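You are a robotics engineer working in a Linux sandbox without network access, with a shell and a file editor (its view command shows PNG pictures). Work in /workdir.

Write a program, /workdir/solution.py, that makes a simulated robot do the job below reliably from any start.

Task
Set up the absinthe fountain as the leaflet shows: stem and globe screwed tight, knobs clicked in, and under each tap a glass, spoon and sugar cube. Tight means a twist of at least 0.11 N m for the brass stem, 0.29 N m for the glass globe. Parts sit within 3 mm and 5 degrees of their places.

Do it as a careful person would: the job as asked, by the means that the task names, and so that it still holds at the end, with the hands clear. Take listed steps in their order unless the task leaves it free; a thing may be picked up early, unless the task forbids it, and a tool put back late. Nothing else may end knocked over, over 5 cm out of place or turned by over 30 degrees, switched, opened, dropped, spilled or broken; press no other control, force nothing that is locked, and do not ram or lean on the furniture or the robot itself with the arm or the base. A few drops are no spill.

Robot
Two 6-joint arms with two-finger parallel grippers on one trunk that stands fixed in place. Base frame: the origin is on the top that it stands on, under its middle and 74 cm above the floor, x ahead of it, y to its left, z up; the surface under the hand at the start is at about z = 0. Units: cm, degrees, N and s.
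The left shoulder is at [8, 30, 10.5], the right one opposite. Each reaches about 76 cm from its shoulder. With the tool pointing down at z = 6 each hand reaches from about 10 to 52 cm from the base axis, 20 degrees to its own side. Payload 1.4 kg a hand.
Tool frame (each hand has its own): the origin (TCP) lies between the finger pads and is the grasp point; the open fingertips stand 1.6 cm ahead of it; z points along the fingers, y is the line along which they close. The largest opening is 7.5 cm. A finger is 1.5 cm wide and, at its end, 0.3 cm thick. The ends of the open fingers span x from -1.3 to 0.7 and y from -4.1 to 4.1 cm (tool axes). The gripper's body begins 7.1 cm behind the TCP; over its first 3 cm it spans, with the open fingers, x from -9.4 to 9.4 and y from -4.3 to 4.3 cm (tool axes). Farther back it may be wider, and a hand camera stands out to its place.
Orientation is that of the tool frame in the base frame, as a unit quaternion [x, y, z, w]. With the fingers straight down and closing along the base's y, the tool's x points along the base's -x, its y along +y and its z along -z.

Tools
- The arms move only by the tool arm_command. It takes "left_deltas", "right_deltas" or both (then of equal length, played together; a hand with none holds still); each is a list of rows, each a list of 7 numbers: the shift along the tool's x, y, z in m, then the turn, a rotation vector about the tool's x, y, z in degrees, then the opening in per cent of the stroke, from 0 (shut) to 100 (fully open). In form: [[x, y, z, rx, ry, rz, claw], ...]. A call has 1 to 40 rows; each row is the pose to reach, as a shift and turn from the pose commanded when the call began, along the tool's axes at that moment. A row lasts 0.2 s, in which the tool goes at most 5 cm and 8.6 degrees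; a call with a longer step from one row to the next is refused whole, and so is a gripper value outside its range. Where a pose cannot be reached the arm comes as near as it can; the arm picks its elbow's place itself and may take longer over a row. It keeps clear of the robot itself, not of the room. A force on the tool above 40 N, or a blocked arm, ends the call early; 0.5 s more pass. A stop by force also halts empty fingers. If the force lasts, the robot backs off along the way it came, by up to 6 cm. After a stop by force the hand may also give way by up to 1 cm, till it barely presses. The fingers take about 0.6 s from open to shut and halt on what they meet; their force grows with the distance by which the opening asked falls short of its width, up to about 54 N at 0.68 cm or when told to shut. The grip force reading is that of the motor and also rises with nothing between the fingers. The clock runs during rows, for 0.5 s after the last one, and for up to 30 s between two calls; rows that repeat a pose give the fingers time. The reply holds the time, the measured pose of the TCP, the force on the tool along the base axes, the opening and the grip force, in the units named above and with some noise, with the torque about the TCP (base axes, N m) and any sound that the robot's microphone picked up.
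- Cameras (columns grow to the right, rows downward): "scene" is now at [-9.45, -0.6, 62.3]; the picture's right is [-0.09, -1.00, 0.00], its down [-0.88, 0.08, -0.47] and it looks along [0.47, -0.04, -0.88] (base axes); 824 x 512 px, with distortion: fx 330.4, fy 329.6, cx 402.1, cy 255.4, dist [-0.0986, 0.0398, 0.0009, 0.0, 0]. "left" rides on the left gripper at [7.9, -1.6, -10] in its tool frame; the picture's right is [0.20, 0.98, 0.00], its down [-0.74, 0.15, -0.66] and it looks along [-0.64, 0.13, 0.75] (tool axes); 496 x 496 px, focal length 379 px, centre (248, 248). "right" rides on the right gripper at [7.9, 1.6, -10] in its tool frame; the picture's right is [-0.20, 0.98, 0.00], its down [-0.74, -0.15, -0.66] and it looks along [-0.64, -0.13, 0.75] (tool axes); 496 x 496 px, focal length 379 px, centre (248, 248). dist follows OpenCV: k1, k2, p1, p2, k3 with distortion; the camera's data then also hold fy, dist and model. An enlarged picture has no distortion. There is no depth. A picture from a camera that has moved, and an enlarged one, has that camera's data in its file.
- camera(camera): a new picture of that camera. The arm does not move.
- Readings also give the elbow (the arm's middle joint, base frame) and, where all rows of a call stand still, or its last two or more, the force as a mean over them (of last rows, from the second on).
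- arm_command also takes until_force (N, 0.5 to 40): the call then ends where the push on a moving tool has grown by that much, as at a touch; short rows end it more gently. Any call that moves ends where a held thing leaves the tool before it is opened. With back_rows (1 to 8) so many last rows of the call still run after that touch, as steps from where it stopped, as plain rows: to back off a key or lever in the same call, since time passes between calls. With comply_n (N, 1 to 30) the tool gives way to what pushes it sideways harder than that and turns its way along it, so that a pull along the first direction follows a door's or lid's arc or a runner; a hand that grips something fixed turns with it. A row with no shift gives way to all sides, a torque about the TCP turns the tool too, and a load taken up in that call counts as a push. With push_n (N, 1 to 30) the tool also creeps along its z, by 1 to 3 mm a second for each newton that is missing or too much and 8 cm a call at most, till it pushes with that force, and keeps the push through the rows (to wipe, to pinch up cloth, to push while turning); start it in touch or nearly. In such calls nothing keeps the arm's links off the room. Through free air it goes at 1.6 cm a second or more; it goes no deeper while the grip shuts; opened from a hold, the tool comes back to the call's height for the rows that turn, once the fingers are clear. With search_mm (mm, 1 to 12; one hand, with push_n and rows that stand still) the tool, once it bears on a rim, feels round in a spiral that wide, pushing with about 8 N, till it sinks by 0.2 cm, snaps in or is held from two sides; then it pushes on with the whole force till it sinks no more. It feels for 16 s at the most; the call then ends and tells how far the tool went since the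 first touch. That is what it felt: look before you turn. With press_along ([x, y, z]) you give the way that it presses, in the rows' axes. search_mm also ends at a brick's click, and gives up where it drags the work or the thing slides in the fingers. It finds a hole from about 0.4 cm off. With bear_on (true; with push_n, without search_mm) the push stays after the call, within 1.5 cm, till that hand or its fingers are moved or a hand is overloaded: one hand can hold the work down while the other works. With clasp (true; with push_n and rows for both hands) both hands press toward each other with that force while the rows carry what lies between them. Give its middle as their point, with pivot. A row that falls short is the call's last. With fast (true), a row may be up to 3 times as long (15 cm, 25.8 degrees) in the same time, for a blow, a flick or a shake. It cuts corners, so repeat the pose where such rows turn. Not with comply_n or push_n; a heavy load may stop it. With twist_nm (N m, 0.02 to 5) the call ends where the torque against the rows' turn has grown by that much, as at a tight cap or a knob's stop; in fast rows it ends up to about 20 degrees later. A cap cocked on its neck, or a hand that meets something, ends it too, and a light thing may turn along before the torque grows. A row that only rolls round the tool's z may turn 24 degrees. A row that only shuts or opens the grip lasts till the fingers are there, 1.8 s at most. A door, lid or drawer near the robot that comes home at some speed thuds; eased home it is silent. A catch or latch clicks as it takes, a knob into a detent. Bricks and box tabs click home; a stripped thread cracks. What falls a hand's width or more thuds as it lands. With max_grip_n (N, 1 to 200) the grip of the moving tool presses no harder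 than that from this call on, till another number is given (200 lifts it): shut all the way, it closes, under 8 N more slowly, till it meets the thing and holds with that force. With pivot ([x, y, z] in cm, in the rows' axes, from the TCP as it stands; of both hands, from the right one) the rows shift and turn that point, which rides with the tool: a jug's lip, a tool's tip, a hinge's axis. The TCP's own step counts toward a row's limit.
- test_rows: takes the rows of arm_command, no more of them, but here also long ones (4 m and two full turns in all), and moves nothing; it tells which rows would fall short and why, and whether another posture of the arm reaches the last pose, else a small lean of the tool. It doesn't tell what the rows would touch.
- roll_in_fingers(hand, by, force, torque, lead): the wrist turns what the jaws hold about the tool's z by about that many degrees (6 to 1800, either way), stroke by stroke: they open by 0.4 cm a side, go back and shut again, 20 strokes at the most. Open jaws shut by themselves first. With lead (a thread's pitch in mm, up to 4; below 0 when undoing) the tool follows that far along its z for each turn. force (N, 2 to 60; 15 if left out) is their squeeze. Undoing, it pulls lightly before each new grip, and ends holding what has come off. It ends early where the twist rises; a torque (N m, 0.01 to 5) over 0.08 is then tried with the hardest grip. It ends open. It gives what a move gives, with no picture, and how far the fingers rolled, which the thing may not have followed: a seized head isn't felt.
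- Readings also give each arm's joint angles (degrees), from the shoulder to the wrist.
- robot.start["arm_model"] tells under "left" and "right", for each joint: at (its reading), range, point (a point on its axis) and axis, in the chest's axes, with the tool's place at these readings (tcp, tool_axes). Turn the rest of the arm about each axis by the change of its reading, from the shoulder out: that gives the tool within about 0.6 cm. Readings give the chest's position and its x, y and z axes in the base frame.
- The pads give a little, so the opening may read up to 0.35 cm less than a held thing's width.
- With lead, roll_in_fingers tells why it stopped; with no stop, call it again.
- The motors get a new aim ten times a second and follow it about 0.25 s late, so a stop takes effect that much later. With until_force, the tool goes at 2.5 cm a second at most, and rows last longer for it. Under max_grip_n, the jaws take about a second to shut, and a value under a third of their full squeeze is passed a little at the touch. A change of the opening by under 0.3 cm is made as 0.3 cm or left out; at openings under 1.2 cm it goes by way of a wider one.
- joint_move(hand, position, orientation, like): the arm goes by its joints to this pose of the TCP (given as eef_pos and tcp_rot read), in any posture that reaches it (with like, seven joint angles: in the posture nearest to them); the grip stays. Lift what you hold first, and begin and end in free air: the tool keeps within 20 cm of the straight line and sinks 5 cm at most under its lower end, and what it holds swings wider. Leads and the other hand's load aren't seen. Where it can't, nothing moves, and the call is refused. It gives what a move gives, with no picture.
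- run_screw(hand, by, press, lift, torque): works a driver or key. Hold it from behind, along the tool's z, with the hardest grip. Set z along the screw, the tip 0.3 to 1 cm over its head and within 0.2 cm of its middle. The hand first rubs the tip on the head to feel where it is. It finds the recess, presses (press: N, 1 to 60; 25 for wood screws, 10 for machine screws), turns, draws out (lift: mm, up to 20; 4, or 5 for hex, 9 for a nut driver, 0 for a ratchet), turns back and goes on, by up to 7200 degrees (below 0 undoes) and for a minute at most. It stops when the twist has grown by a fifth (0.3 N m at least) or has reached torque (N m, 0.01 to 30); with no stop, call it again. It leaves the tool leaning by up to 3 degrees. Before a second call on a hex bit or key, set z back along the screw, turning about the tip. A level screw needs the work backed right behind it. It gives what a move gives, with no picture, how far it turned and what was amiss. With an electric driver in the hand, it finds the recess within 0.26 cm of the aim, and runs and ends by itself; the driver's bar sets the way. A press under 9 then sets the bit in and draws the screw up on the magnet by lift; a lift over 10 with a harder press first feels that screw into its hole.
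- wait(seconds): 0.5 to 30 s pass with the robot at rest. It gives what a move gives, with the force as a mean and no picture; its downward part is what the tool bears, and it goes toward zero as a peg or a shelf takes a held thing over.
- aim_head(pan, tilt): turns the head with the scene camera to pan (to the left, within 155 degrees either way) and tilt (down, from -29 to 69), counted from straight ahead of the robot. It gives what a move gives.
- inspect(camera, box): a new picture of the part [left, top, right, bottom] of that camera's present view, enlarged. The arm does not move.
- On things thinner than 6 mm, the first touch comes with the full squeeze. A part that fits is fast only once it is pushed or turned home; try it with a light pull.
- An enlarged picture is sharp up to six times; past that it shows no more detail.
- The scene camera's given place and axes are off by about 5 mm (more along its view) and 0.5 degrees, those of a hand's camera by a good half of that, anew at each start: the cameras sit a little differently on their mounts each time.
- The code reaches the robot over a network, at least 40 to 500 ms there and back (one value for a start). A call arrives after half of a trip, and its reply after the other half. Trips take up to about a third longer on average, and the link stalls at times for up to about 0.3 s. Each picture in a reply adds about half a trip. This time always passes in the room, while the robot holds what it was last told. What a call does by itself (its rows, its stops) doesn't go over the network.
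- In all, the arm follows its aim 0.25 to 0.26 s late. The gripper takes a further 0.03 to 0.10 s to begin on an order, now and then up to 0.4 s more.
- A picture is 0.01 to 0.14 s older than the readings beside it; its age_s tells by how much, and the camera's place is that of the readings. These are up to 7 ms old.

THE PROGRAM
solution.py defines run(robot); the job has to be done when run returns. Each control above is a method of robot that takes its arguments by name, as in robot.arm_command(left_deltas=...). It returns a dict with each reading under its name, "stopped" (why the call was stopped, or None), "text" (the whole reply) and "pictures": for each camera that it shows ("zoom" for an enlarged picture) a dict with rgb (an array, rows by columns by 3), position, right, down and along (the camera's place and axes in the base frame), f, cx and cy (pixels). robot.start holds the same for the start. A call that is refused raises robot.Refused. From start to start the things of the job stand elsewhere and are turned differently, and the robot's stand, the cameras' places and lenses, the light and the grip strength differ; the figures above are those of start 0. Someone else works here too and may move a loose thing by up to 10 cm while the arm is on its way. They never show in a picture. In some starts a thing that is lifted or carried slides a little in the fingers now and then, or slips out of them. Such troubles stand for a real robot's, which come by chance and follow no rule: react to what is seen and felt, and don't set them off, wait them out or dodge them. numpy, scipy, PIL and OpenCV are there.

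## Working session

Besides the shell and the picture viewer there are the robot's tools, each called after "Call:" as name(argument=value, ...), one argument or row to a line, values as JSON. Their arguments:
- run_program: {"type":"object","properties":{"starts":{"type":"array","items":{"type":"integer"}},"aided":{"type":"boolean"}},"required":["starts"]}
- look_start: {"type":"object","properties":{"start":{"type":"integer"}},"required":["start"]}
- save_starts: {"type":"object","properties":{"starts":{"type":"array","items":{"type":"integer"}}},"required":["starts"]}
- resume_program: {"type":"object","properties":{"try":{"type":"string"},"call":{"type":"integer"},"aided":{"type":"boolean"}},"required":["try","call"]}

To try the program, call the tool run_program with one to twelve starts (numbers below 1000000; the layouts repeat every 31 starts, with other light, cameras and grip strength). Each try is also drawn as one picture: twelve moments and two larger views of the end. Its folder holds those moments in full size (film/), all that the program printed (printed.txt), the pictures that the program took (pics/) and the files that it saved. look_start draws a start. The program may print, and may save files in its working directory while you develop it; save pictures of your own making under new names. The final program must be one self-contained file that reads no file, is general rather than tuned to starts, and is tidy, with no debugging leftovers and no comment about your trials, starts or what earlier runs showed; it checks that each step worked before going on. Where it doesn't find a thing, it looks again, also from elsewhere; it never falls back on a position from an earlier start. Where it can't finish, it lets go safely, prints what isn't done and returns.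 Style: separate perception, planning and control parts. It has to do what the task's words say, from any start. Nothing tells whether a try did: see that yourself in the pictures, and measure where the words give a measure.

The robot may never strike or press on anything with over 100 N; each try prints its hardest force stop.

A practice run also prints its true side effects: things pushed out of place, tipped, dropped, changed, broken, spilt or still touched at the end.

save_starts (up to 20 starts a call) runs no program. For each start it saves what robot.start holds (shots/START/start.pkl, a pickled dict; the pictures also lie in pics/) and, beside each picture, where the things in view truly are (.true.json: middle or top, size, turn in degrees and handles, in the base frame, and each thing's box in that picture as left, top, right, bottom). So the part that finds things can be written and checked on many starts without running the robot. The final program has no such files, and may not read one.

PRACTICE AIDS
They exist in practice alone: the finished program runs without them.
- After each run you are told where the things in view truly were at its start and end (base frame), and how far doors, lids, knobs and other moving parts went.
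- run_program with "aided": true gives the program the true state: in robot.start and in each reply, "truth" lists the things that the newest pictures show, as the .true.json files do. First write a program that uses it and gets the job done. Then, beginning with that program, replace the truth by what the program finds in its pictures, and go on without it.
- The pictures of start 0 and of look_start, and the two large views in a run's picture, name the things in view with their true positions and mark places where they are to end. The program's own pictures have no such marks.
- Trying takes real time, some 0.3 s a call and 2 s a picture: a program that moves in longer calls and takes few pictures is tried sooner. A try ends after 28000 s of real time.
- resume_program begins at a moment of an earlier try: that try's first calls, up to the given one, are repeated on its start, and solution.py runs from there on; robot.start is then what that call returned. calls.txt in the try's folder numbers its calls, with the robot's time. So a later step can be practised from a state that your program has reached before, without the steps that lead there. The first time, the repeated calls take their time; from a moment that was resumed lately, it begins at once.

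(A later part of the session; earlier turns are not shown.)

```bash
cd /workdir && cat src/35_search.py src/40_arm.py src/45_room.py
```

```text
# ------------------------------------------------------------------------------------------------
# Perception: searching pictures for things
# ------------------------------------------------------------------------------------------------

def ramp(value, none, full):
    return np.clip((value - none) / (full - none), 0, 1)


def table_colour(view):
    """The table's colour in a view: the middle one of the brownish colours."""
    colours = np.log(view.blurred(0.7)[::4, ::4].reshape(-1, 3) + 8)
    red, yellow = -np.diff(colours).T
    brown = (red > 0.12) & (yellow > 0.1) & (yellow < 2 * red)
    return np.median(colours[brown] if brown.mean() > 0.03 else colours, 0)


def tint_maps(view, table):
    """How much each pixel looks like each tint, "none" being the bare table.

    Colours count from the table's, so that the light and the camera's cast drop out.
    """
    level = np.log(view.blurred(0.7) + 8) - table
    light, red, yellow = level.mean(2), level[..., 0] - level[..., 1], level[..., 1] - level[..., 2]
    grey = ramp(red, -0.08, -0.16) * ramp(yellow, -0.06, -0.15)
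    greenish = ramp(red + 0.15 * light, -0.13, -0.22)
    maps = {"none": ramp(np.abs(red), 0.16, 0.11) * ramp(np.abs(yellow), 0.18, 0.13) * ramp(light, -0.9, -0.6),
            "brass": ramp(yellow - 0.9 * red, 0.16, 0.28) * (1 - greenish),
            "green": greenish * ramp(yellow, -0.09, -0.02),
            "white": grey * ramp(light, -0.1, 0.3),
            "steel": grey * ramp(light, -0.3, 0),
            "clear": ramp(red, -0.06, -0.13) * ramp(yellow, 0, -0.08) * ramp(light, 0.7, 0.5),
            "dark": grey * ramp(light, 0.1, -0.15),
            "wood": ramp(yellow, 0.06, 0.13) * ramp(red, -0.03, 0.02) * ramp(yellow, 0.38, 0.28)}
    return np.array([maps[name] for name in TINTS])


def tint_at(maps, tints, pixels):
    columns, rows = np.moveaxis(pixels.astype(int), -1, 0)
    kept_rows, kept_columns = rows.clip(0, maps.shape[1] - 1), columns.clip(0, maps.shape[2] - 1)
    return maps[tints, kept_rows, kept_columns] * (kept_rows == rows) * (kept_columns == columns)


def grain(kind):
    """The step in which a thing's place is searched for."""
    return 0.8 if kind == "globe" else max(0.45, np.ptp(SHAPES[kind].bounds, axis=0).max() / 32)


@functools.cache
def silhouette(kind, toward_eye):
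    """Points just inside and just outside a thing's silhouette as seen from afar, and the tints inside."""
    sight = unit(toward_eye)
    rows = SHAPES[kind].outline(200 * sight)
    rows = rows[rows[:, 10] > 0]
    rows = rows[np.linspace(0, len(rows) - 1, 90).astype(int)]
    across = unit(np.cross(rows[:, 3:6], sight))
    across *= grain(kind) * np.sign((across * rows[:, 6:9]).sum(1, keepdims=True))
    inner, outer = rows[:, :3] - 0.7 * across, rows[:, :3] + 1.1 * across
    bare = ~hidden_by([Thing(kind, Frame())], outer - 50 * sight, 1e4 * sight)
    return np.array([inner[bare], outer[bare]]), rows[bare, 9].astype(int)


def contrasts(view, maps, kind, pose, shifts):
    """How well the colours show a thing's silhouette when it is shifted from a pose by each of the shifts."""
    eye = apply(inverse(pose), view.frame.world[:3, 3] - shifts.mean(0)) - SHAPES[kind].bounds.mean(0)
    probes, tints = silhouette(kind, tuple(np.round(7 * unit(eye))))
    scores, alive = np.zeros(len(shifts)), np.arange(len(shifts))
    for every in (6, 1):
        pixels = view.project(apply(pose, probes[:, ::every]) + shifts[alive, None, None])[0]
        inner, outer = np.moveaxis(tint_at(maps, tints[::every], pixels), 1, 0)
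        scores[alive] = (inner * (1 - 0.9 * outer)).mean(1)
        alive = np.flatnonzero(scores > 0.2)
    return scores


def floor_under(spots, things):
    """The height on which a part would lie at each spot."""
    heights = np.zeros(len(spots))
    for thing in things:
        if thing.kind in FLOORS:
            local = apply(inverse(thing.pose), spots)[:, :2]
            heights[(np.abs(local) < thing.shape.bounds[1, :2]).all(1)] = FLOORS[thing.kind]
    return heights


def sightings(view, maps, kind, attitudes, area, known, count=6):
    """The likeliest poses at which a view may show a thing. The area is given by two corners."""
    shape, step, eye, found = SHAPES[kind], grain(kind), view.frame.world[:3, 3], []
    spots = np.stack(np.meshgrid(*[np.arange(*limits, step) for limits in np.transpose(area)], 0), -1).reshape(-1, 3)
    spots[:, 2] = floor_under(spots, known) if kind in PARTS and kind != "spoon" else 0
    main_tint = np.bincount(silhouette(kind, (3, 3, 6))[1]).argmax()
    blur = max(0.6, 0.3 * np.median(np.ptp(shape.bounds, axis=0))) * view.f / norm(eye - spots.mean(0))
    nearby = cv2.GaussianBlur(maps[main_tint], (0, 0), blur)[None]
    for attitude in attitudes:
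        middles = spots + apply(attitude, shape.bounds.mean(0))
        chosen = np.flatnonzero(tint_at(nearby, 0, view.project(middles)[0]) > 0.1)
        chosen = chosen[~hidden_by(view.blockers, middles[chosen], eye)]
        for thing in known:
            chosen = chosen[thing.shape.distance(apply(inverse(thing.pose), middles[chosen])) > -0.1]
        period = 360 // len(TURNS[kind]) if abs(attitude[2, 2]) > 0.99 else 360
        turn = min(70 * step / norm(apply(attitude, shape.corners)[:, :2]).max(), 20)
        poses = rot_z(np.arange(0, period, turn)) @ attitude
        cells = np.unique(np.round(4 * unit(eye - middles[chosen])), axis=0, return_inverse=True)[1].ravel()
        for cell in np.unique(cells):
            shifts = spots[chosen[cells == cell]]
            scores = np.array([contrasts(view, maps, kind, pose, shifts) for pose in poses])
            for i, j in zip(*np.unravel_index(np.argsort(-scores, axis=None)[:150], scores.shape)):
                if scores[i, j] > 0.25:
                    found.append((scores[i, j], Thing(kind, Frame(shift(*shifts[j]) @ poses[i]))))
    kept, passed = [], []
    for _, thing in sorted(found, key=lambda item: -item[0]):
        if len(kept) < count and not any(alike(kind, thing.pose, pose, 6 * step, 50) for pose in passed):
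            passed.append(thing.pose)
            kept += [] if intrudes(thing, known, 1 + step) else [thing]
    return kept


def intrudes(thing, others, depth):
    """Whether a thing and another would stick into each other, by this depth or with a good part."""
    for other in others:
        apart = norm(other.middle - thing.middle)
        for a, b in ((thing, other), (other, thing)) if apart < 45 else ():
            gaps = b.shape.distance(apply(inverse(b.pose) @ a.pose, a.shape.skin))
            if gaps.min() < -depth or (gaps < -0.1 * depth).mean() > 0.3 or (a.kind == b.kind and apart < 1.4):
                return True
    return False


def misfit(kind, pose, goal):
    """Distance and angle between two poses of a thing, leaving out turns that change nothing."""
    middle = SHAPES[kind].bounds.mean(0)
    if len(TURNS[kind]) > 4:
        angle = lean(inverse(goal) @ pose)
    else:
        angle = min(gap(pose, goal @ turn)[1] for turn in TURNS[kind])
    return norm(apply(pose, middle) - apply(goal, middle)), angle


def alike(kind, pose, other, distance, angle):
    apart, turned = misfit(kind, pose, other)
    return apart < distance and turned < angle


def likeness(view, maps, thing, others):
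    """How well a view shows a thing: by its colours, and by edges all round it with the right tint inside."""
    trace, eye = Trace(view, thing, others), view.frame.world[:3, 3]
    if len(trace) < 12 or trace.visible < 0.4:
        return 0.0
    trace.find_edges(4 * trace.noise + 2)
    points, step = trace.points(), 0.6 * grain(thing.kind)
    pixels, across = view.project(points)[0], max(1.5, step * trace.scale) * trace.normals
    beside = points + step * trace.normals @ view.frame.world[:3, :2].T
    bare = trace.rim & ~hidden_by([thing], beside + 30 * unit(beside - eye), eye)
    tinted = tint_at(maps, trace.tints, pixels - across) * (1 - 0.7 * tint_at(maps, trace.tints, pixels + 1.6 * across))
    scores = trace.misses(1.2 * trace.noise)[1] * (0.25 + 0.75 * tinted)
    sides = np.argsort(np.arctan2(*(pixels - pixels.mean(0))[bare].T))
    if len(sides) < 10:
        return 0.0
    worst = min(scores[bare][side].mean() for side in np.array_split(sides, 5))
    edges = scores[bare].mean() * (0.7 + 0.3 * min(1, 2.5 * worst)) * min(1, 0.5 + 0.7 * trace.visible)
    return (edges + contrasts(view, maps, thing.kind, thing.pose, np.zeros((1, 3)))[0]) / 2


# ------------------------------------------------------------------------------------------------
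# Planning: the arms
# ------------------------------------------------------------------------------------------------

LOWER = np.array([-140, -88, 22, -88, -88, -118.0])
UPPER = np.array([140, 118, 175, 88, 88, 118.0])
RAISED = np.array([0, -10, 80, 40, 0, 0.0])
PARKED = np.array([0, -24, 76, -14, 0, 0.0])
UPPER_ARM, FOREARM, WRIST = np.array([0, 0, 26.4]), np.array([-6, 0, 24.5]), np.array([0, 0, 7.4])
TOOL = np.array([4.4, 0, 16.63])

# How far an arm may be off its readings: its foot's place and lean, then its six joints.
ARM_SPREAD = np.array([0.8, 0.6, 0.4, 0.5, 0.7, 0.3, 0.6, 0.6, 0.8, 2.2, 1.5, 2.0])
STIFFNESS = np.array([80, 80, 80, 10, 10, 10.0])   # of the joints, in N m a radian
ARM_PLAY = np.diag(np.square([0.08] * 3 + [math.radians(0.25)] * 3))


def link_frames(foot, q):
    """The frames of the six links and of the tool, for any number of postures."""
    q = np.moveaxis(np.asarray(q, float), -1, 0)
    joints = [rot_z(q[0]), shift(2, 0, 0) @ rot_y(q[1]), shift(*UPPER_ARM) @ rot_y(q[2]),
              shift(*FOREARM) @ rot_y(q[3]), shift(*WRIST) @ rot_x(q[4]), rot_z(q[5]), shift(*TOOL)]
    return list(itertools.accumulate(joints, np.matmul, initial=foot))[1:]


def joint_angles(T):
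    """The postures that put the tool at poses given from the arm's foot; NaN where there is none."""
    wrist = T[..., :3, 3] - T[..., :3, :3] @ TOOL
    swing = np.degrees(np.arctan2(wrist[..., 1], wrist[..., 0]))
    M = rot_z(-swing) @ T
    pitch = (np.arctan2(M[..., 0, 2], M[..., 2, 2]) + 1) % (2 * np.pi) - 1
    out = norm(wrist[..., :2])
    ahead, high = out - 2 - WRIST[2] * np.sin(pitch), wrist[..., 2] - WRIST[2] * np.cos(pitch)
    a, b = norm(UPPER_ARM), norm(FOREARM)
    cosine = (ahead ** 2 + high ** 2 - a * a - b * b) / (2 * a * b)
    bend = np.arccos(np.where((np.abs(cosine) < 1) & (out > 8), cosine, np.nan))
    shoulder = np.arctan2(ahead, high) - np.arctan2(b * np.sin(bend), a + b * np.cos(bend))
    elbow = bend + math.atan2(-FOREARM[0], FOREARM[2])
    rest = [shoulder, elbow, pitch - shoulder - elbow, -np.arcsin(np.clip(M[..., 1, 2], -1, 1)),
            np.arctan2(M[..., 1, 0], M[..., 1, 1])]
    return np.stack([swing] + [np.degrees(angle) for angle in rest], -1)


def joint_room(q):
    """Degrees left to a joint's limit, or till the wrist is over the arm's foot; below zero past that."""
    pitches = np.radians(np.cumsum(q[..., 1:4], -1))
    links = np.array([UPPER_ARM, FOREARM, WRIST])
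    out = 2 + np.sin(pitches) @ links[:, 2] + np.cos(pitches) @ links[:, 0]
    return np.nan_to_num(np.minimum(np.minimum(q - LOWER, UPPER - q).min(-1), 2 * (out - 8.5)), nan=-99)


class Arm:
    """One arm: its readings, and what the cameras have shown about where it truly is."""

    def __init__(self, name, side):
        self.name, self.side = name, side
        self.foot = shift(6, 30 * side, 10.5)
        self.error, self.doubt = np.zeros(len(ARM_SPREAD)), np.diag(ARM_SPREAD ** 2)
        self.slack = np.eye(4)
        self.frame = Frame()
        self.lens = Frame(parent=self.frame)
        self.q = self.reading = self.width = self.held = self.grip = self.aim = None
        self.opening = OPENING
        self.palm = Thing("palm", self.frame, PALM)
        self.pedestal = Thing("pedestal", Frame(self.foot), PEDESTAL)
        self.lens_mount = Thing("lens mount", self.frame, lens_mount_shape(side))
        self.link_shapes = [Shape().solid(rod(a - 0.7 * r * unit(np.subtract(b, a)),
                                              b + 0.7 * r * unit(np.subtract(b, a)), r))
                            for _, a, b, r in LINKS]

    def read(self, reply):
        j, sign = reply[self.name + "_joint angles"], -self.side
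        self.q = np.array([sign * j[0], j[1], j[3], j[4], sign * (j[5] - 90), sign * j[6]])
        self.reading = pose_of(Rotation.from_quat(reply[self.name + "_tcp_rot"]).as_matrix(),
                               reply[self.name + "_eef_pos"])
        self.width = reply[self.name + "_width"]
        self.frame.reset(self.present())

    def true_foot(self, error):
        return self.foot @ from_twist(np.concatenate([error[:3], np.radians(error[3:6])]))

    def links(self, q):
        frames = link_frames(self.true_foot(self.error), q + self.error[6:])
        return frames[:-1] + [frames[-1] @ self.slack]

    def tool(self, q):
        """Where the tool truly is when the joints read q."""
        return self.links(q)[-1]

    def as_read(self, q):
        return link_frames(self.foot, q)[-1]

    def present(self):
        """The tool's true pose now. Its reading is finer than those of the joints."""
        return self.tool(self.q) @ inverse(self.as_read(self.q)) @ self.reading

    def solve(self, T):
        return joint_angles(inverse(self.true_foot(self.error)) @ T @ inverse(self.slack)) - self.error[6:]

    def posture(self):
        q = self.solve(self.present())
        return q if np.isfinite(q).all() else self.q

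    def _screws(self, q, point):
        """How each joint (rows) shifts a point of the tool, in m, and turns the tool."""
        frames = self.links(q)
        axes = np.stack([frame[..., :3, k] for frame, k in zip(frames, (2, 1, 1, 1, 0, 2))], -2)
        levers = point - np.stack([frame[..., :3, 3] for frame in frames[:6]], -2)
        return np.concatenate([np.cross(axes, levers / 100), axes], -1)

    def pressing(self, q, point, down, twist=0):
        """What to command so that the soft joints, held at q, press down on a point and twist clockwise."""
        return q - np.degrees(self._screws(q, point) @ [0, 0, down, 0, 0, twist] / STIFFNESS)

    def _sensitivity(self):
        back = inverse(self.tool(self.q))
        nudged = [self.error + 0.01 * way for way in np.eye(len(self.error))]
        return np.column_stack([to_twist(back @ link_frames(self.true_foot(e), self.q + e[6:])[-1]) / 0.01
                                for e in nudged])

    def loosen(self):
        """Frees the tool's frame for a fit, as far as it is in doubt."""
        self.slack = np.eye(4)
        J = self._sensitivity()
        self.frame.reset(self.present(), J @ self.doubt @ J.T + ARM_PLAY)

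    def learn(self):
        """Takes what a fit made of the tool's frame into the arm's model."""
        frame = self.frame
        gain = self.doubt @ self._sensitivity().T @ np.linalg.inv(frame.covariance)
        self.error = self.error + gain @ to_twist(inverse(frame.expected) @ frame.pose)
        self.doubt = self.doubt - gain @ (frame.covariance - frame.posterior) @ gain.T
        self.doubt = self.doubt + np.diag((0.02 * ARM_SPREAD) ** 2)
        self.slack = inverse(self.present()) @ frame.pose
        frame.reset()

    def fingers(self):
        return Thing("fingers", self.frame, fingers_shape(round(self.width, 1)))

    def _body(self, q, frame):
        frames = self.links(q)
        links = [Thing("link", Frame(frames[link[0]]), shape) for link, shape in zip(LINKS, self.link_shapes)]
        hand = [Thing(part.kind, frame, part.shape) for part in (self.palm, self.lens_mount, self.fingers())]
        return hand + links + [self.pedestal]

    def body(self):
        """The arm as it stands now, as things."""
        return self._body(self.q, self.frame)

    def parked_body(self):
        return self._body(PARKED, Frame(self.tool(PARKED)))


# ------------------------------------------------------------------------------------------------
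# Planning: clearance and paths
# ------------------------------------------------------------------------------------------------

TRAVEL_GAP = 1.5     # kept from everything on the way
FAR = 4.0            # clearances are not told apart beyond this
EFFORT = np.array([0.5, 0.5, 0.4, 0.25, 0.2, 0.12])   # cm that a degree of each joint may move the hand
POLE = Thing("pole", Frame(), Shape().solid(rod((0, 0, 0), (0, 0, 3), 6))
             .solid(np.vstack([rod((0, 0, 0), (0, 0, 30), 3.5), rod((-9, 0, 55), (-9, 0, 70), 9)])))


def link_balls():
    rows = []
    for link, a, b, radius in LINKS:
        count = int(norm(np.subtract(b, a)) / radius) + 2
        rows.append((link, np.linspace(a, b, count), np.full(count, radius)))
    return rows


LINK_BALLS = link_balls()


def distances(things, points, radii, floor=0):
    """The least distance from each row of balls to the things and the table."""
    least = np.minimum((points[..., 2] - radii).min(-1) - floor, FAR)
    low, high = (points - radii[:, None]).min(1) - FAR, (points + radii[:, None]).max(1) + FAR
    for thing in things:
        corners = thing.corners()
        rows = np.flatnonzero(((low < corners.max(0)) & (high > corners.min(0))).all(1))
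        if len(rows):
            local = apply(inverse(thing.pose), points[rows])
            outside = np.maximum(np.maximum(thing.shape.bounds[0] - local, local - thing.shape.bounds[1]), 0)
            boxed = norm(outside) - radii
            row, ball = np.nonzero(boxed < least[rows, None].clip(0.01))
            found = thing.shape.distance(local[row, ball]) - radii[ball]
            np.minimum.at(least, rows[row], np.where(outside[row, ball].any(1),
                                                     np.maximum(found, boxed[row, ball]), found))
    return least


class Space:
    """The free space of one arm among things that stand still."""

    def __init__(self, arm, things):
        self.arm, self.things = arm, list(things) + [POLE]

    def clearance(self, q, width, load=None):
        """For each posture, the least distance of the arm, and of a load's points, from anything."""
        q = np.atleast_2d(q)
        result = np.full(len(q), -9.0)
        good = joint_room(q) > 1.5
        if not good.any():
            return result
        frames = self.arm.links(q[good])
        balls = [finger_balls(round(width, 1)), hand_balls(self.arm.side)]
        balls = np.vstack(balls + ([] if load is None else [np.column_stack([load, np.zeros(len(load))])]))
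        hand, radii = apply(frames[-1], balls[:, :3]), balls[:, 3]
        links = [apply(frames[link], centres) for link, centres, _ in LINK_BALLS]
        limbs = np.concatenate([links[0][:, 2:]] + links[1:], 1)
        limb_radii = np.concatenate([r for _, _, r in LINK_BALLS])[2:]
        from_shoulder = apply(inverse(frames[1]), hand)
        from_shoulder[..., 2] -= from_shoulder[..., 2].clip(0, UPPER_ARM[2])
        result[good] = np.min([distances(self.things + [self.arm.pedestal], hand, radii),
                               distances(self.things, limbs, limb_radii) - 0.5,
                               (norm(from_shoulder) - radii).min(1) - LINKS[0][3]], 0)
        return result

    def shades(self, q, point, eye):
        """In which postures the arm hides a point from an eye."""
        frames, hand = self.arm.links(q), hand_balls(self.arm.side)
        centres = [apply(frames[-1], hand[:, :3])] + [apply(frames[link], c) for link, c, _ in LINK_BALLS]
        radii = np.concatenate([hand[:, 3]] + [r for _, _, r in LINK_BALLS])
        return (norm(np.cross(np.concatenate(centres, 1) - point, unit(eye - point))) < radii + 0.5).any(1)

    def levelled(self, q, upright):
        """Postures near q in which a way given in the tool frame points straight up."""
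        if upright is None:
            return q
        T = self.arm.tool(q)
        way = T[:, :3, :3] @ upright
        turn = unit(np.cross(way, UP)) * np.arccos(way[:, 2:].clip(-1, 1))
        T[:, :3, :3] = Rotation.from_rotvec(turn).as_matrix() @ T[:, :3, :3]
        return self.arm.solve(T)

    def leg(self, a, b, upright):
        """Postures from a to b, close enough together for a check."""
        share = np.linspace(0, 1, int(np.abs(b - a) @ EFFORT) + 3)[:, None]
        q = a + share * (b - a)
        level = self.levelled(q, upright)
        return level + (1 - share) * (a - level[0]) + share * (b - level[-1])

    def path(self, start, goal, width, load=None, upright=None):
        """Legs of postures that lead from start to goal, or None. Two trees grow till they meet."""
        random, ends = np.random.default_rng(0), np.array([start, goal])
        end_gaps, end_points = self.clearance(ends, width, load), self.arm.tool(ends)[:, :3, 3]

        def stretch(a, b):
            """The free beginning of the leg from a to b, and whether that is all of it."""
            q = self.leg(a, b, upright)
            away = norm(self.arm.tool(q)[:, None, :3, 3] - end_points)
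            needed = np.minimum((end_gaps - 0.15 + 0.25 * away).min(1), TRAVEL_GAP)
            free = (self.clearance(q[1:], width, load) >= needed[1:]) & (np.abs(np.diff(q, axis=0)).max(1) < 20)
            return (q, True) if free.all() else (q[:free.argmin() + 1], False)

        def nearest(tree, q):
            return tree[norm((np.array([branch[-1] for branch in tree]) - q) * EFFORT).argmin()]

        if stretch(start, goal)[1]:
            return [self.leg(start, goal, upright)]
        trees, routes = ([[start]], [[goal]]), []
        for turn in range(900):
            if len(routes) >= (4 if turn < 150 else 1):
                break
            tree, other = trees[turn % 2], trees[1 - turn % 2]
            targets = start + (random.random((12, 1)) * 1.6 - 0.3).clip(0, 1) * (goal - start)
            targets += random.normal(size=(12, 6)) * random.random((12, 1)) * [35, 25, 25, 35, 30, 30]
            targets[:, 1] -= 25 * random.random(12)
            targets = self.levelled(targets.clip(LOWER + 4, UPPER - 4), upright)
            target = targets[(self.clearance(targets, width, load) > TRAVEL_GAP + 1).argmax()]
            if not np.isfinite(target).all():
                continue
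            branch = nearest(tree, target)
            q, whole = stretch(branch[-1], target)
            if not whole and (len(q) < 5 or not stretch(branch[-1], target := q[len(q) * 2 // 3])[1]):
                continue
            tree.append(branch + [target])
            for facing in (other[0], nearest(other, target)):
                if stretch(target, facing[-1])[1]:
                    routes.append((tree[-1] + facing[::-1])[::-1 if turn % 2 else 1])
                    break
        for route in routes:
            for i in range(len(route)):
                j = next((j for j in range(len(route) - 1, i + 1, -1) if stretch(route[i], route[j])[1]), i + 1)
                del route[i + 1:j]
        best = min(routes, key=lambda r: (norm(np.diff(r, axis=0) * EFFORT) + 6).sum(), default=None)
        return best and [self.leg(a, b, upright) for a, b in zip(best, best[1:])]
```

```bash
cd /workdir && cat src/47_grasps.py src/50_rig.py
```

```text
# ------------------------------------------------------------------------------------------------
# Planning: grasps and stops
# ------------------------------------------------------------------------------------------------

LENS = (7.9, 0, -10)   # about where a hand's camera is, in the tool frame
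LIFT = 2.0   # a thing is lifted and lowered by this much straight up


class Grip:
    """A family of grasps on one kind of thing: tool poses in the thing's frame.

    A spot is a point of the thing and how far ahead of the grasp point it lies. Tilts count from
    fingers that point down the thing's axis. Each row of `poses` is one grasp, repeated for all the
    thing's like turns. The open hand comes and goes by `back`. A grip that is not `firm` only
    serves to move a thing about on the table.
    """

    def __init__(self, kind, width, force, spots, tilts, best_tilt, ways=(np.eye(4),), spare=0.9, back=3.5,
                 firm=True):
        self.width, self.force, self.opening = width, force, min(OPENING, width + 2 * spare)
        self.back, self.firm = back, firm
        shut, opened = finger_balls(width), np.vstack([finger_balls(self.opening), hand_balls(1)])
        poses, costs = [], []
        for (rank, (spot, depth)), tilt, way in itertools.product(enumerate(spots), tilts, ways):
            pose = shift(*spot) @ way @ rot_y(180 - tilt) @ shift(0, 0, -depth)
            gaps = [(SHAPES[kind].distance(apply(pose, b[:, :3])) - b[:, 3]).min() for b in (shut, opened)]
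            if (gaps[0] > -0.1 or not firm) and gaps[1] > 0.2:
                hidden = hidden_by([Thing("fingers", Frame(pose), fingers_shape(width))], SHAPES[kind].skin,
                                   apply(pose, LENS)).mean()
                poses.append(TURNS[kind] @ pose)
                costs.append(min(abs(tilt - best_tilt) / 30, 1.5) + 0.5 * rank + 3 * hidden + 4 * (not firm))
        self.poses, self.costs = np.array(poses), np.array(costs)


def on_axis(*spots):
    return [((0, 0, height), depth) for height, depth in spots]


SIDEWAYS = (54, 62, 70, 78, 86, 98, 112, 126, -72, -84, -96, -110, -124)
GRIPS = {
    "stem": [Grip("stem", 2.44, 50, on_axis((6.8, 0.55), (8.8, 0.55)), SIDEWAYS, 64, back=4.5)],
    "glass": [Grip("glass", 5.8, 18, on_axis((9.0, 0)), (-15, 0, 12, 24, 36, 48, 60, 74, 88, -88), 20, back=4.5)],
    "spoon": [Grip("spoon", 1.0, 25, [((0, -6.9, 0.1), 0.8)], (-36, -24, -12, 0, 12, 24, 33, 42), 10,
                   rot_z([90, 270]), 0.8, 2.5)],
    "cube": [Grip("cube", 1.6, 10, on_axis((0.9, 1.0), (1.0, 1.2)), (-15, 0, 12, 24, 34, 44), 5, spare=0.55,
                  back=2.5)],
    "crossarm": [Grip("crossarm", 3.3, 40, on_axis((1.9, 0.3), (2.5, 1.1)), (10, 24, 34, 43, 50), 35,
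                      rot_z(range(0, 180, 15)))],
    "knob": [Grip("knob", 1.76, 50, on_axis((2.7, 1.05), (2.7, 1.28)), SIDEWAYS, 62, spare=0.7, back=3),
             Grip("knob", 1.9, 20, on_axis((2.7, 1.28)), (75, 100, 128), 90, rot_x([-30, 30, 150, 210]), 1.0, 3, False),
             Grip("knob", 3.6, 20, on_axis((1.8, 1.28)), (75, 100, 128), 90, rot_x([-90, 90]), 0.7, 3, False)],
    "globe": [Grip("globe", 5.4, 40, on_axis((10.5, 0.5)), (15, 40, 50, 60, 70, 80, 90, -90), 62, back=4.5)],
    "lid": [Grip("lid", 1.56, 35, on_axis((3.15, 0.95), (3.3, 1.2)), (0, 20, 40, 48, 52, 56), 50, back=2.5)],
}
TWISTS = {
    "stem": Grip("stem", 2.44, 50, on_axis((6.8, 0.3), (8.8, 0.3)), (36, 44, 52, 60, 70, 80), 55, back=4),
    "globe": Grip("globe", 5.4, 40, on_axis((10.5, 0.3)), (40, 48, 56, 64, 72, 80), 60, back=4),
}
HOVER = 0.5
PUSH = Grip("knob", 0, 30, on_axis((KNOB_HEIGHT + HOVER, 1.6)), range(-28, 44, 4), 0, spare=0, back=2.5)


def pose_costs(space, grip, tools, lift):
    """What it costs to take or leave a thing with the tool at these poses; infinite where it can't."""
    shape, tools = tools.shape[:-2], tools.reshape(-1, 4, 4)
    stages = [(0, 0, grip.opening, 0.08), (0, lift, grip.width, 0.5), (grip.back, 0, grip.opening, 0.5),
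              (grip.back / 2, 0, grip.opening, 0.2), (0, lift / 2, grip.width, 0.2)]
    balls = np.vstack([finger_balls(grip.opening)[:8], hand_balls(space.arm.side)[[0, 3, -1]]])
    alive = np.flatnonzero((tools[:, 2, :3] @ balls[:, :3].T + tools[:, 2, 3:] > balls[:, 3]).all(1))
    costs = np.zeros(len(tools))
    for check in (False, True):
        for back, up, width, needed in stages if check else stages[:3]:
            q = space.arm.solve(shift(0, 0, up) @ tools[alive] @ shift(0, 0, -back))
            room = np.minimum(joint_room(q), 81 - np.nan_to_num(np.abs(q[:, 4])))
            alive, q, room = alive[room > 2.5], q[room > 2.5], room[room > 2.5]
            if check and len(alive):
                gaps = space.clearance(q, width)
                costs[alive] += 1.5 / room + (q[:, 4] / 170) ** 2 + 0.3 * np.maximum(2 - gaps, 0)
                alive = alive[gaps > needed]
    result = np.full(len(tools), np.inf)
    result[alive] = costs[alive]
    return result.reshape(shape)


class Goal:
    """Where a thing is to go: equally good poses, on the base if one is given, each with a cost.

    The thing comes straight down from `lift` above.
    """

    def __init__(self, poses, base=None, lift=LIFT, costs=0):
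        self.local, self.base, self.lift = np.reshape(poses, (-1, 4, 4)), base, lift
        self.costs = np.broadcast_to(costs, len(self.local))

    @property
    def poses(self):
        return self.local if self.base is None else self.base.pose @ self.local

    @property
    def pose(self):
        return self.poses[0]

    def only(self, index):
        return Goal(self.local[index], self.base, self.lift)


Hold = collections.namedtuple("Hold", "arm grip grasp")
Route = collections.namedtuple("Route", "cost hold first_stop")


def cheapest_chain(first, last, holding, links, detour):
    """The cheapest run of holds that changes at up to three stops: its cost, first hold and stops."""
    reached, trail, best = first, [], (np.inf, None, [])
    for _ in range(3):
        arrivals = reached + links
        departures = (arrivals.min(1) + detour)[:, None] + links + holding
        trail.append((arrivals.argmin(1), departures.argmin(0)))
        reached = departures.min(0)
        if (reached + last).min() < best[0]:
            hold, halts = (reached + last).argmin(), []
            for came_with, halted_at in reversed(trail):
                halts.insert(0, halted_at[hold])
                hold = came_with[halts[0]]
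            best = (reached + last).min(), hold, halts
    return best


class Planner:
    """Finds how a thing gets to its goal: with which arm and grasp, and by which stops on the table."""

    def __init__(self, arms, things, table, eye):
        self.arms, self.things, self.table, self.eye = arms, things, table, eye

    def space(self, arm, without=None):
        """The arm's free space while the other arm is parked."""
        other = self.arms[arm is self.arms[0]]
        return Space(arm, [thing for thing in self.things if thing is not without] + other.parked_body())

    def goal_costs(self, space, grip, goal, grasps):
        """The cost of each grasp (rows) at each of a goal's poses (columns)."""
        tools = goal.poses @ grasps[:, None]
        costs = pose_costs(space, grip, tools, goal.lift) + goal.costs
        good = np.isfinite(costs)
        if good.any() and goal.base:
            costs[good] += 1.5 * space.shades(space.arm.solve(tools[good]), goal.pose[:3, 3], self.eye)
        return costs if grip.firm or not goal.base else costs + np.inf

    def stops(self, thing, goal):
        """Poses in which a thing could be set down on the way, the handiest first, and their costs."""
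        others = [other for other in self.things if other is not thing]
        if thing.kind == "spoon":
            poses = [glass.pose @ rot_z(yaw) @ shift(0, 0, GLASS_HEIGHT) for glass in others
                     if glass.kind == "glass" and lean(glass.pose) < 5 for yaw in range(0, 360, 20)]
            others, margin = [other for other in others if other.kind != "glass"], 0.8
        else:
            attitudes = RESTS[thing.kind][:1]
            attitudes += [rest for rest in RESTS[thing.kind][1:] if abs(lean(rest) - lean(thing.pose)) < 20]
            turned = [rot_z(yaw) @ attitude for attitude in attitudes
                      for yaw in range(0, 360 // len(TURNS[thing.kind]) if lean(attitude) < 1 else 360, 30)]
            poses = shift(*self.table.T, 0)[:, None] @ np.array(turned)
            others, margin = others + [POLE] + [arm.pedestal for arm in self.arms], 2.5
        poses = np.reshape(poses, (-1, 4, 4))
        outline = thing.shape.skin[::len(thing.shape.skin) // 30 + 1]
        poses = poses[distances(others, apply(poses, outline), np.zeros(len(outline)), -FAR) > margin]
        costs = 5 + 0.02 * (norm(poses[:, :3, 3] - thing.position) + norm(poses[:, :3, 3] - goal.pose[:3, 3]))
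        order = np.argsort(costs + np.random.default_rng(0).exponential(1.5, len(costs)))
        return poses[order], costs[order]

    def route(self, thing, goal, by_stops=True, held=None):
        """The best way to the goal, or None. With a hold given, the thing is in the hand already."""
        spaces = {arm: self.space(arm, thing) for arm in self.arms}
        families = [(arm, grip, grip.poses[:, 0]) for arm in self.arms for grip in GRIPS[thing.kind]]
        holding = np.concatenate([grip.costs for _, grip, _ in families])
        holds, first = [], []
        for arm, grip, _ in families:
            costs = pose_costs(spaces[arm], grip, thing.pose @ grip.poses, LIFT) + (np.inf if held else 0)
            holds += [Hold(arm, grip, row[turn]) for row, turn in zip(grip.poses, costs.argmin(1))]
            first += list(costs.min(1) + grip.costs)
        if held:
            families.append((held.arm, held.grip, held.grasp[None]))
            holds, first, holding = holds + [held], first + [0], np.append(holding, np.inf)

        def leaving(where):
            return np.concatenate([self.goal_costs(spaces[arm], grip, where, grasps)
                                   for arm, grip, grasps in families])

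        first, last = np.array(first), leaving(goal).min(1)
        if np.isfinite(first + last).any():
            return Route((first + last).min(), holds[(first + last).argmin()], goal)
        if not by_stops or np.isinf(first).all() or np.isinf(last).all():
            return None
        (stops, detours), turns = self.stops(thing, goal), TURNS[thing.kind]
        links, cost = np.zeros((0, len(holds))), np.inf
        while len(links) < min(len(stops), 600):
            costs = leaving(Goal(stops[len(links):len(links) + 40, None] @ turns))
            links = np.vstack([links, costs.reshape(len(holds), -1, len(turns)).min(2).T])
            cost, hold, halts = cheapest_chain(first, last, holding, links, detours[:len(links)])
            if np.isfinite(cost) and len(links) >= 120 * len(halts) - 40:
                break
        return Route(cost, holds[hold], Goal(stops[halts[0]] @ turns)) if np.isfinite(cost) else None

    def stroke(self, thing):
        """The best hold to turn an upright part clockwise, and by how many degrees at a time, or None."""
        grip, best = TWISTS[thing.kind], (np.inf, None, 0)
        for arm in self.arms:
            costs = pose_costs(self.space(arm, thing), grip, thing.pose @ grip.poses, 0.4)
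            worst = np.maximum.accumulate([np.roll(costs, steps, 1) for steps in range(11)])[3:]
            total = worst + grip.costs[:, None] + 30 / np.arange(3, 11)[:, None, None]
            steps, row, turn = np.unravel_index(total.argmin(), total.shape)
            if total.min() < best[0]:
                best = total.min(), Hold(arm, grip, grip.poses[row, turn]), 10 * (steps + 3)
        return best[1:] if best[1] else None

    def push(self, knob):
        """The hold, with shut fingers over a knob, in which a push strains the wrist least, or None."""
        best = np.inf, None
        for arm in self.arms:
            grasps = PUSH.poses.reshape(-1, 4, 4)
            costs = pose_costs(self.space(arm), PUSH, knob.pose @ grasps, 0.5)
            q = arm.solve(knob.pose @ grasps)
            costs += np.nan_to_num(np.abs(arm.pressing(q, knob.position, 10) - q).max(1))
            if costs.min() < best[0]:
                best = costs.min(), Hold(arm, PUSH, grasps[costs.argmin()])
        return best[1]


# ------------------------------------------------------------------------------------------------
# Control: moves and pictures
# ------------------------------------------------------------------------------------------------

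class Setback(Exception):
    """A move or a look did not go as planned."""


class Rig:
    """The robot's controls, with the arms' models and the head camera's calibration."""

    def __init__(self, robot):
        self.robot = robot
        self.arms = [Arm("left", 1), Arm("right", -1)]
        self.head_error, self.home_pan = np.eye(4), None
        self._note(robot.start)
        self.head_picture = robot.start["pictures"]["scene"]
        self.head_pose = camera_pose(self.head_picture)
        for arm in self.arms:
            arm.picture = robot.start["pictures"][arm.name]
            arm.mount = inverse(arm.reading) @ camera_pose(arm.picture)
            arm.lens.reset(arm.mount, (0.3, 0.25))

    def _note(self, reply):
        self.pan, self.tilt = reply["head pan, tilt"]
        for arm in self.arms:
            arm.read(reply)

    def call(self, control, **arguments):
        try:
            reply = getattr(self.robot, control)(**arguments)
        except self.robot.Refused as refusal:
            raise Setback(f"{control} was refused: {refusal}") from None
        if "left_eef_pos" in reply:
            self._note(reply)
        return reply

    def other(self, arm):
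        return self.arms[arm is self.arms[0]]

    # Moves

    def rows(self, arm, postures, openings=None, touching=False, **options):
        """Plays postures as rows; openings are in cm.

        In free air they count from where the arm stands, which makes up for its sag. After a call
        in touch with something they count from the last aim, which lies beyond what is touched.
        """
        if not np.isfinite(postures).all():
            raise Setback("a pose is out of reach")
        openings = np.broadcast_to(arm.opening if openings is None else openings, len(postures))
        back = inverse(arm.as_read(self.aim(arm)))
        rows = []
        for T, opening in zip(back @ arm.as_read(np.array(postures)), openings):
            twist = to_twist(T)
            rows.append([*(twist[:3] / 100), *np.degrees(twist[3:]), min(100, 100 * opening / OPENING)])
        reply = self.call("arm_command", **{arm.name + "_deltas": np.array(rows).tolist()}, **options)
        arm.opening = float(openings[-1])
        arm.aim = postures[-1] if touching and not reply["stopped"] else None
        if reply["stopped"] and not ("twist_nm" in options and "torque" in reply["stopped"]):
            raise Setback(f"the {arm.name} arm was stopped: {reply['stopped']}")
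        return reply

    def aim(self, arm):
        return arm.posture() if arm.aim is None else arm.aim

    def ease(self, arm, posture, step=1.5, **options):
        """Brings the aim to a posture in small steps, in touch with something."""
        start = self.aim(arm)
        count = min(int(np.abs(posture - start).max() / step) + 1, 38)
        return self.rows(arm, list(np.linspace(start, posture, count + 1)[1:]) + [posture], touching=True, **options)

    def relax(self, arm):
        """Takes the aim back to where the arm stands, so that it no longer presses."""
        if arm.aim is not None:
            self.ease(arm, arm.posture())
            arm.aim = None

    def follow(self, arm, legs, pace=1.0, rest=1, opening=None):
        """Moves along legs of postures, easing in and out of each."""
        self.relax(arm)
        timed = []
        for leg in legs:
            T = arm.as_read(leg)
            turns = Rotation.from_matrix(np.swapaxes(T[:-1, :3, :3], 1, 2) @ T[1:, :3, :3]).magnitude()
            efforts = np.maximum(norm(np.diff(T[:, :3, 3], axis=0)) / 3.6, np.degrees(turns) / 7) / pace
            effort = np.concatenate([[0], np.cumsum(efforts + 1e-6)])
            pieces = math.ceil(effort[-1] / 32)
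            count = math.ceil(effort[-1] / pieces) + 2
            speeds = np.minimum(np.minimum(np.arange(1, count + 1), np.arange(count, 0, -1)), 3)
            for piece in range(pieces):
                marks = (piece + np.cumsum(speeds) / speeds.sum()) * effort[-1] / pieces
                timed.append(list(np.column_stack([np.interp(marks, effort, joint) for joint in leg.T])))
        timed[-1] += timed[-1][-1:] * rest
        while timed:
            postures = timed.pop(0)
            while timed and len(postures) + len(timed[0]) <= 40:
                postures += timed.pop(0)
            self.rows(arm, postures, opening)

    def line(self, arm, target, step=0.5, turn=2.0):
        """Postures along the straight way from the tool's present pose to a target."""
        start = arm.present()
        postures = arm.solve(np.array([start] + straight(start, target, step, turn)))
        if joint_room(postures).min() < -1:
            raise Setback("a straight move is out of reach")
        return postures

    def glide(self, arm, target, pace=0.35, within=None):
        """Moves the tool straight to a pose and, if asked, trims it to within so many cm."""
        self.follow(arm, [self.line(arm, target)], pace)
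        for _ in range(4) if within else ():
            distance, angle = gap(arm.present(), target)
            if distance < within and angle < 6 * within:
                break
            self.rows(arm, [arm.solve(target)] * 2)

    def grip(self, arm, opening, force=None):
        """Opens or shuts the fingers where the hand stands."""
        limit = {} if force is None else {"max_grip_n": force}
        return self.rows(arm, [self.aim(arm)] * 2, opening, arm.aim is not None, **limit)

    # Pictures

    def aim_head(self, pan, tilt):
        if abs(pan - self.pan) + abs(tilt - self.tilt) > 1:
            self.call("aim_head", pan=float(pan), tilt=float(tilt))
            self.head_picture = self.call("camera", camera="scene")["pictures"]["scene"]
            self.head_pose = camera_pose(self.head_picture)

    def head_frame(self):
        """The head camera's pose. Its calibration holds best at the pan where it was made."""
        if self.home_pan is None:
            return Frame(self.head_pose @ self.head_error, (0.5, 0.5, 1.0, 0.5, 0.5, 0.5))
        return Frame(self.head_pose @ self.head_error, [0.03 + 0.007 * abs(self.pan - self.home_pan)] * 2)

    def _enlarged(self, camera, picture, pose, points, margin):
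        """A picture of the part of a camera's view that holds the points, or None if they are outside."""
        size = np.array(picture["rgb"].shape[1::-1])
        low, high = 0 * size, size
        if points is not None:
            local = apply(inverse(pose), points)
            flat = local[:, :2] / np.maximum(local[:, 2:], 1)
            k1, k2 = picture.get("dist", (0, 0))[:2]
            square = (flat * flat).sum(1, keepdims=True).clip(0, 2.5)
            pixels = flat * (1 + k1 * square + k2 * square ** 2) * picture["f"] + [picture["cx"], picture["cy"]]
            pad = margin * picture["f"] / max(norm(local).mean(), 1)
            low, high = np.maximum(pixels.min(0) - pad, 0), np.minimum(pixels.max(0) + pad, size)
            if (high - low).min() < 4:
                return None
            half = max(((high - low) / size).max(), 1 / 6) * size / 2
            centre = np.clip((low + high) / 2, half, size - half)
            low, high = centre - half, centre + half
        return self.call("inspect", camera=camera, box=[int(round(v)) for v in (*low, *high)])["pictures"]["zoom"]

    def head_view(self, frame, points=None, margin=1.5):
        """A view from the head, enlarged round the points, or None."""
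        picture = self._enlarged("scene", self.head_picture, frame.world, points, margin)
        if picture is None:
            return None
        blockers = [thing for arm in self.arms for thing in arm.body()]
        return View(picture, Frame(inverse(self.head_pose) @ camera_pose(picture), None, frame), blockers)

    def hand_view(self, arm, points=None, margin=1.5):
        """A view from a hand, enlarged round the points if there are any, or None."""
        if points is None:
            picture = self.call("camera", camera=arm.name)["pictures"][arm.name]
        else:
            picture = self._enlarged(arm.name, arm.picture, arm.lens.world, points, margin)
        if picture is None:
            return None
        frame = Frame(inverse(arm.reading @ arm.mount) @ camera_pose(picture), None, arm.lens)
        return View(picture, frame, [arm.palm, arm.fingers()] + self.other(arm).body())

    def park_both(self):
        """Folds both arms back from the start, out of the head camera's way."""
        for posture in (RAISED, PARKED):
            for arm in self.arms:
                self.follow(arm, [np.linspace(arm.q, posture, 20)])
```

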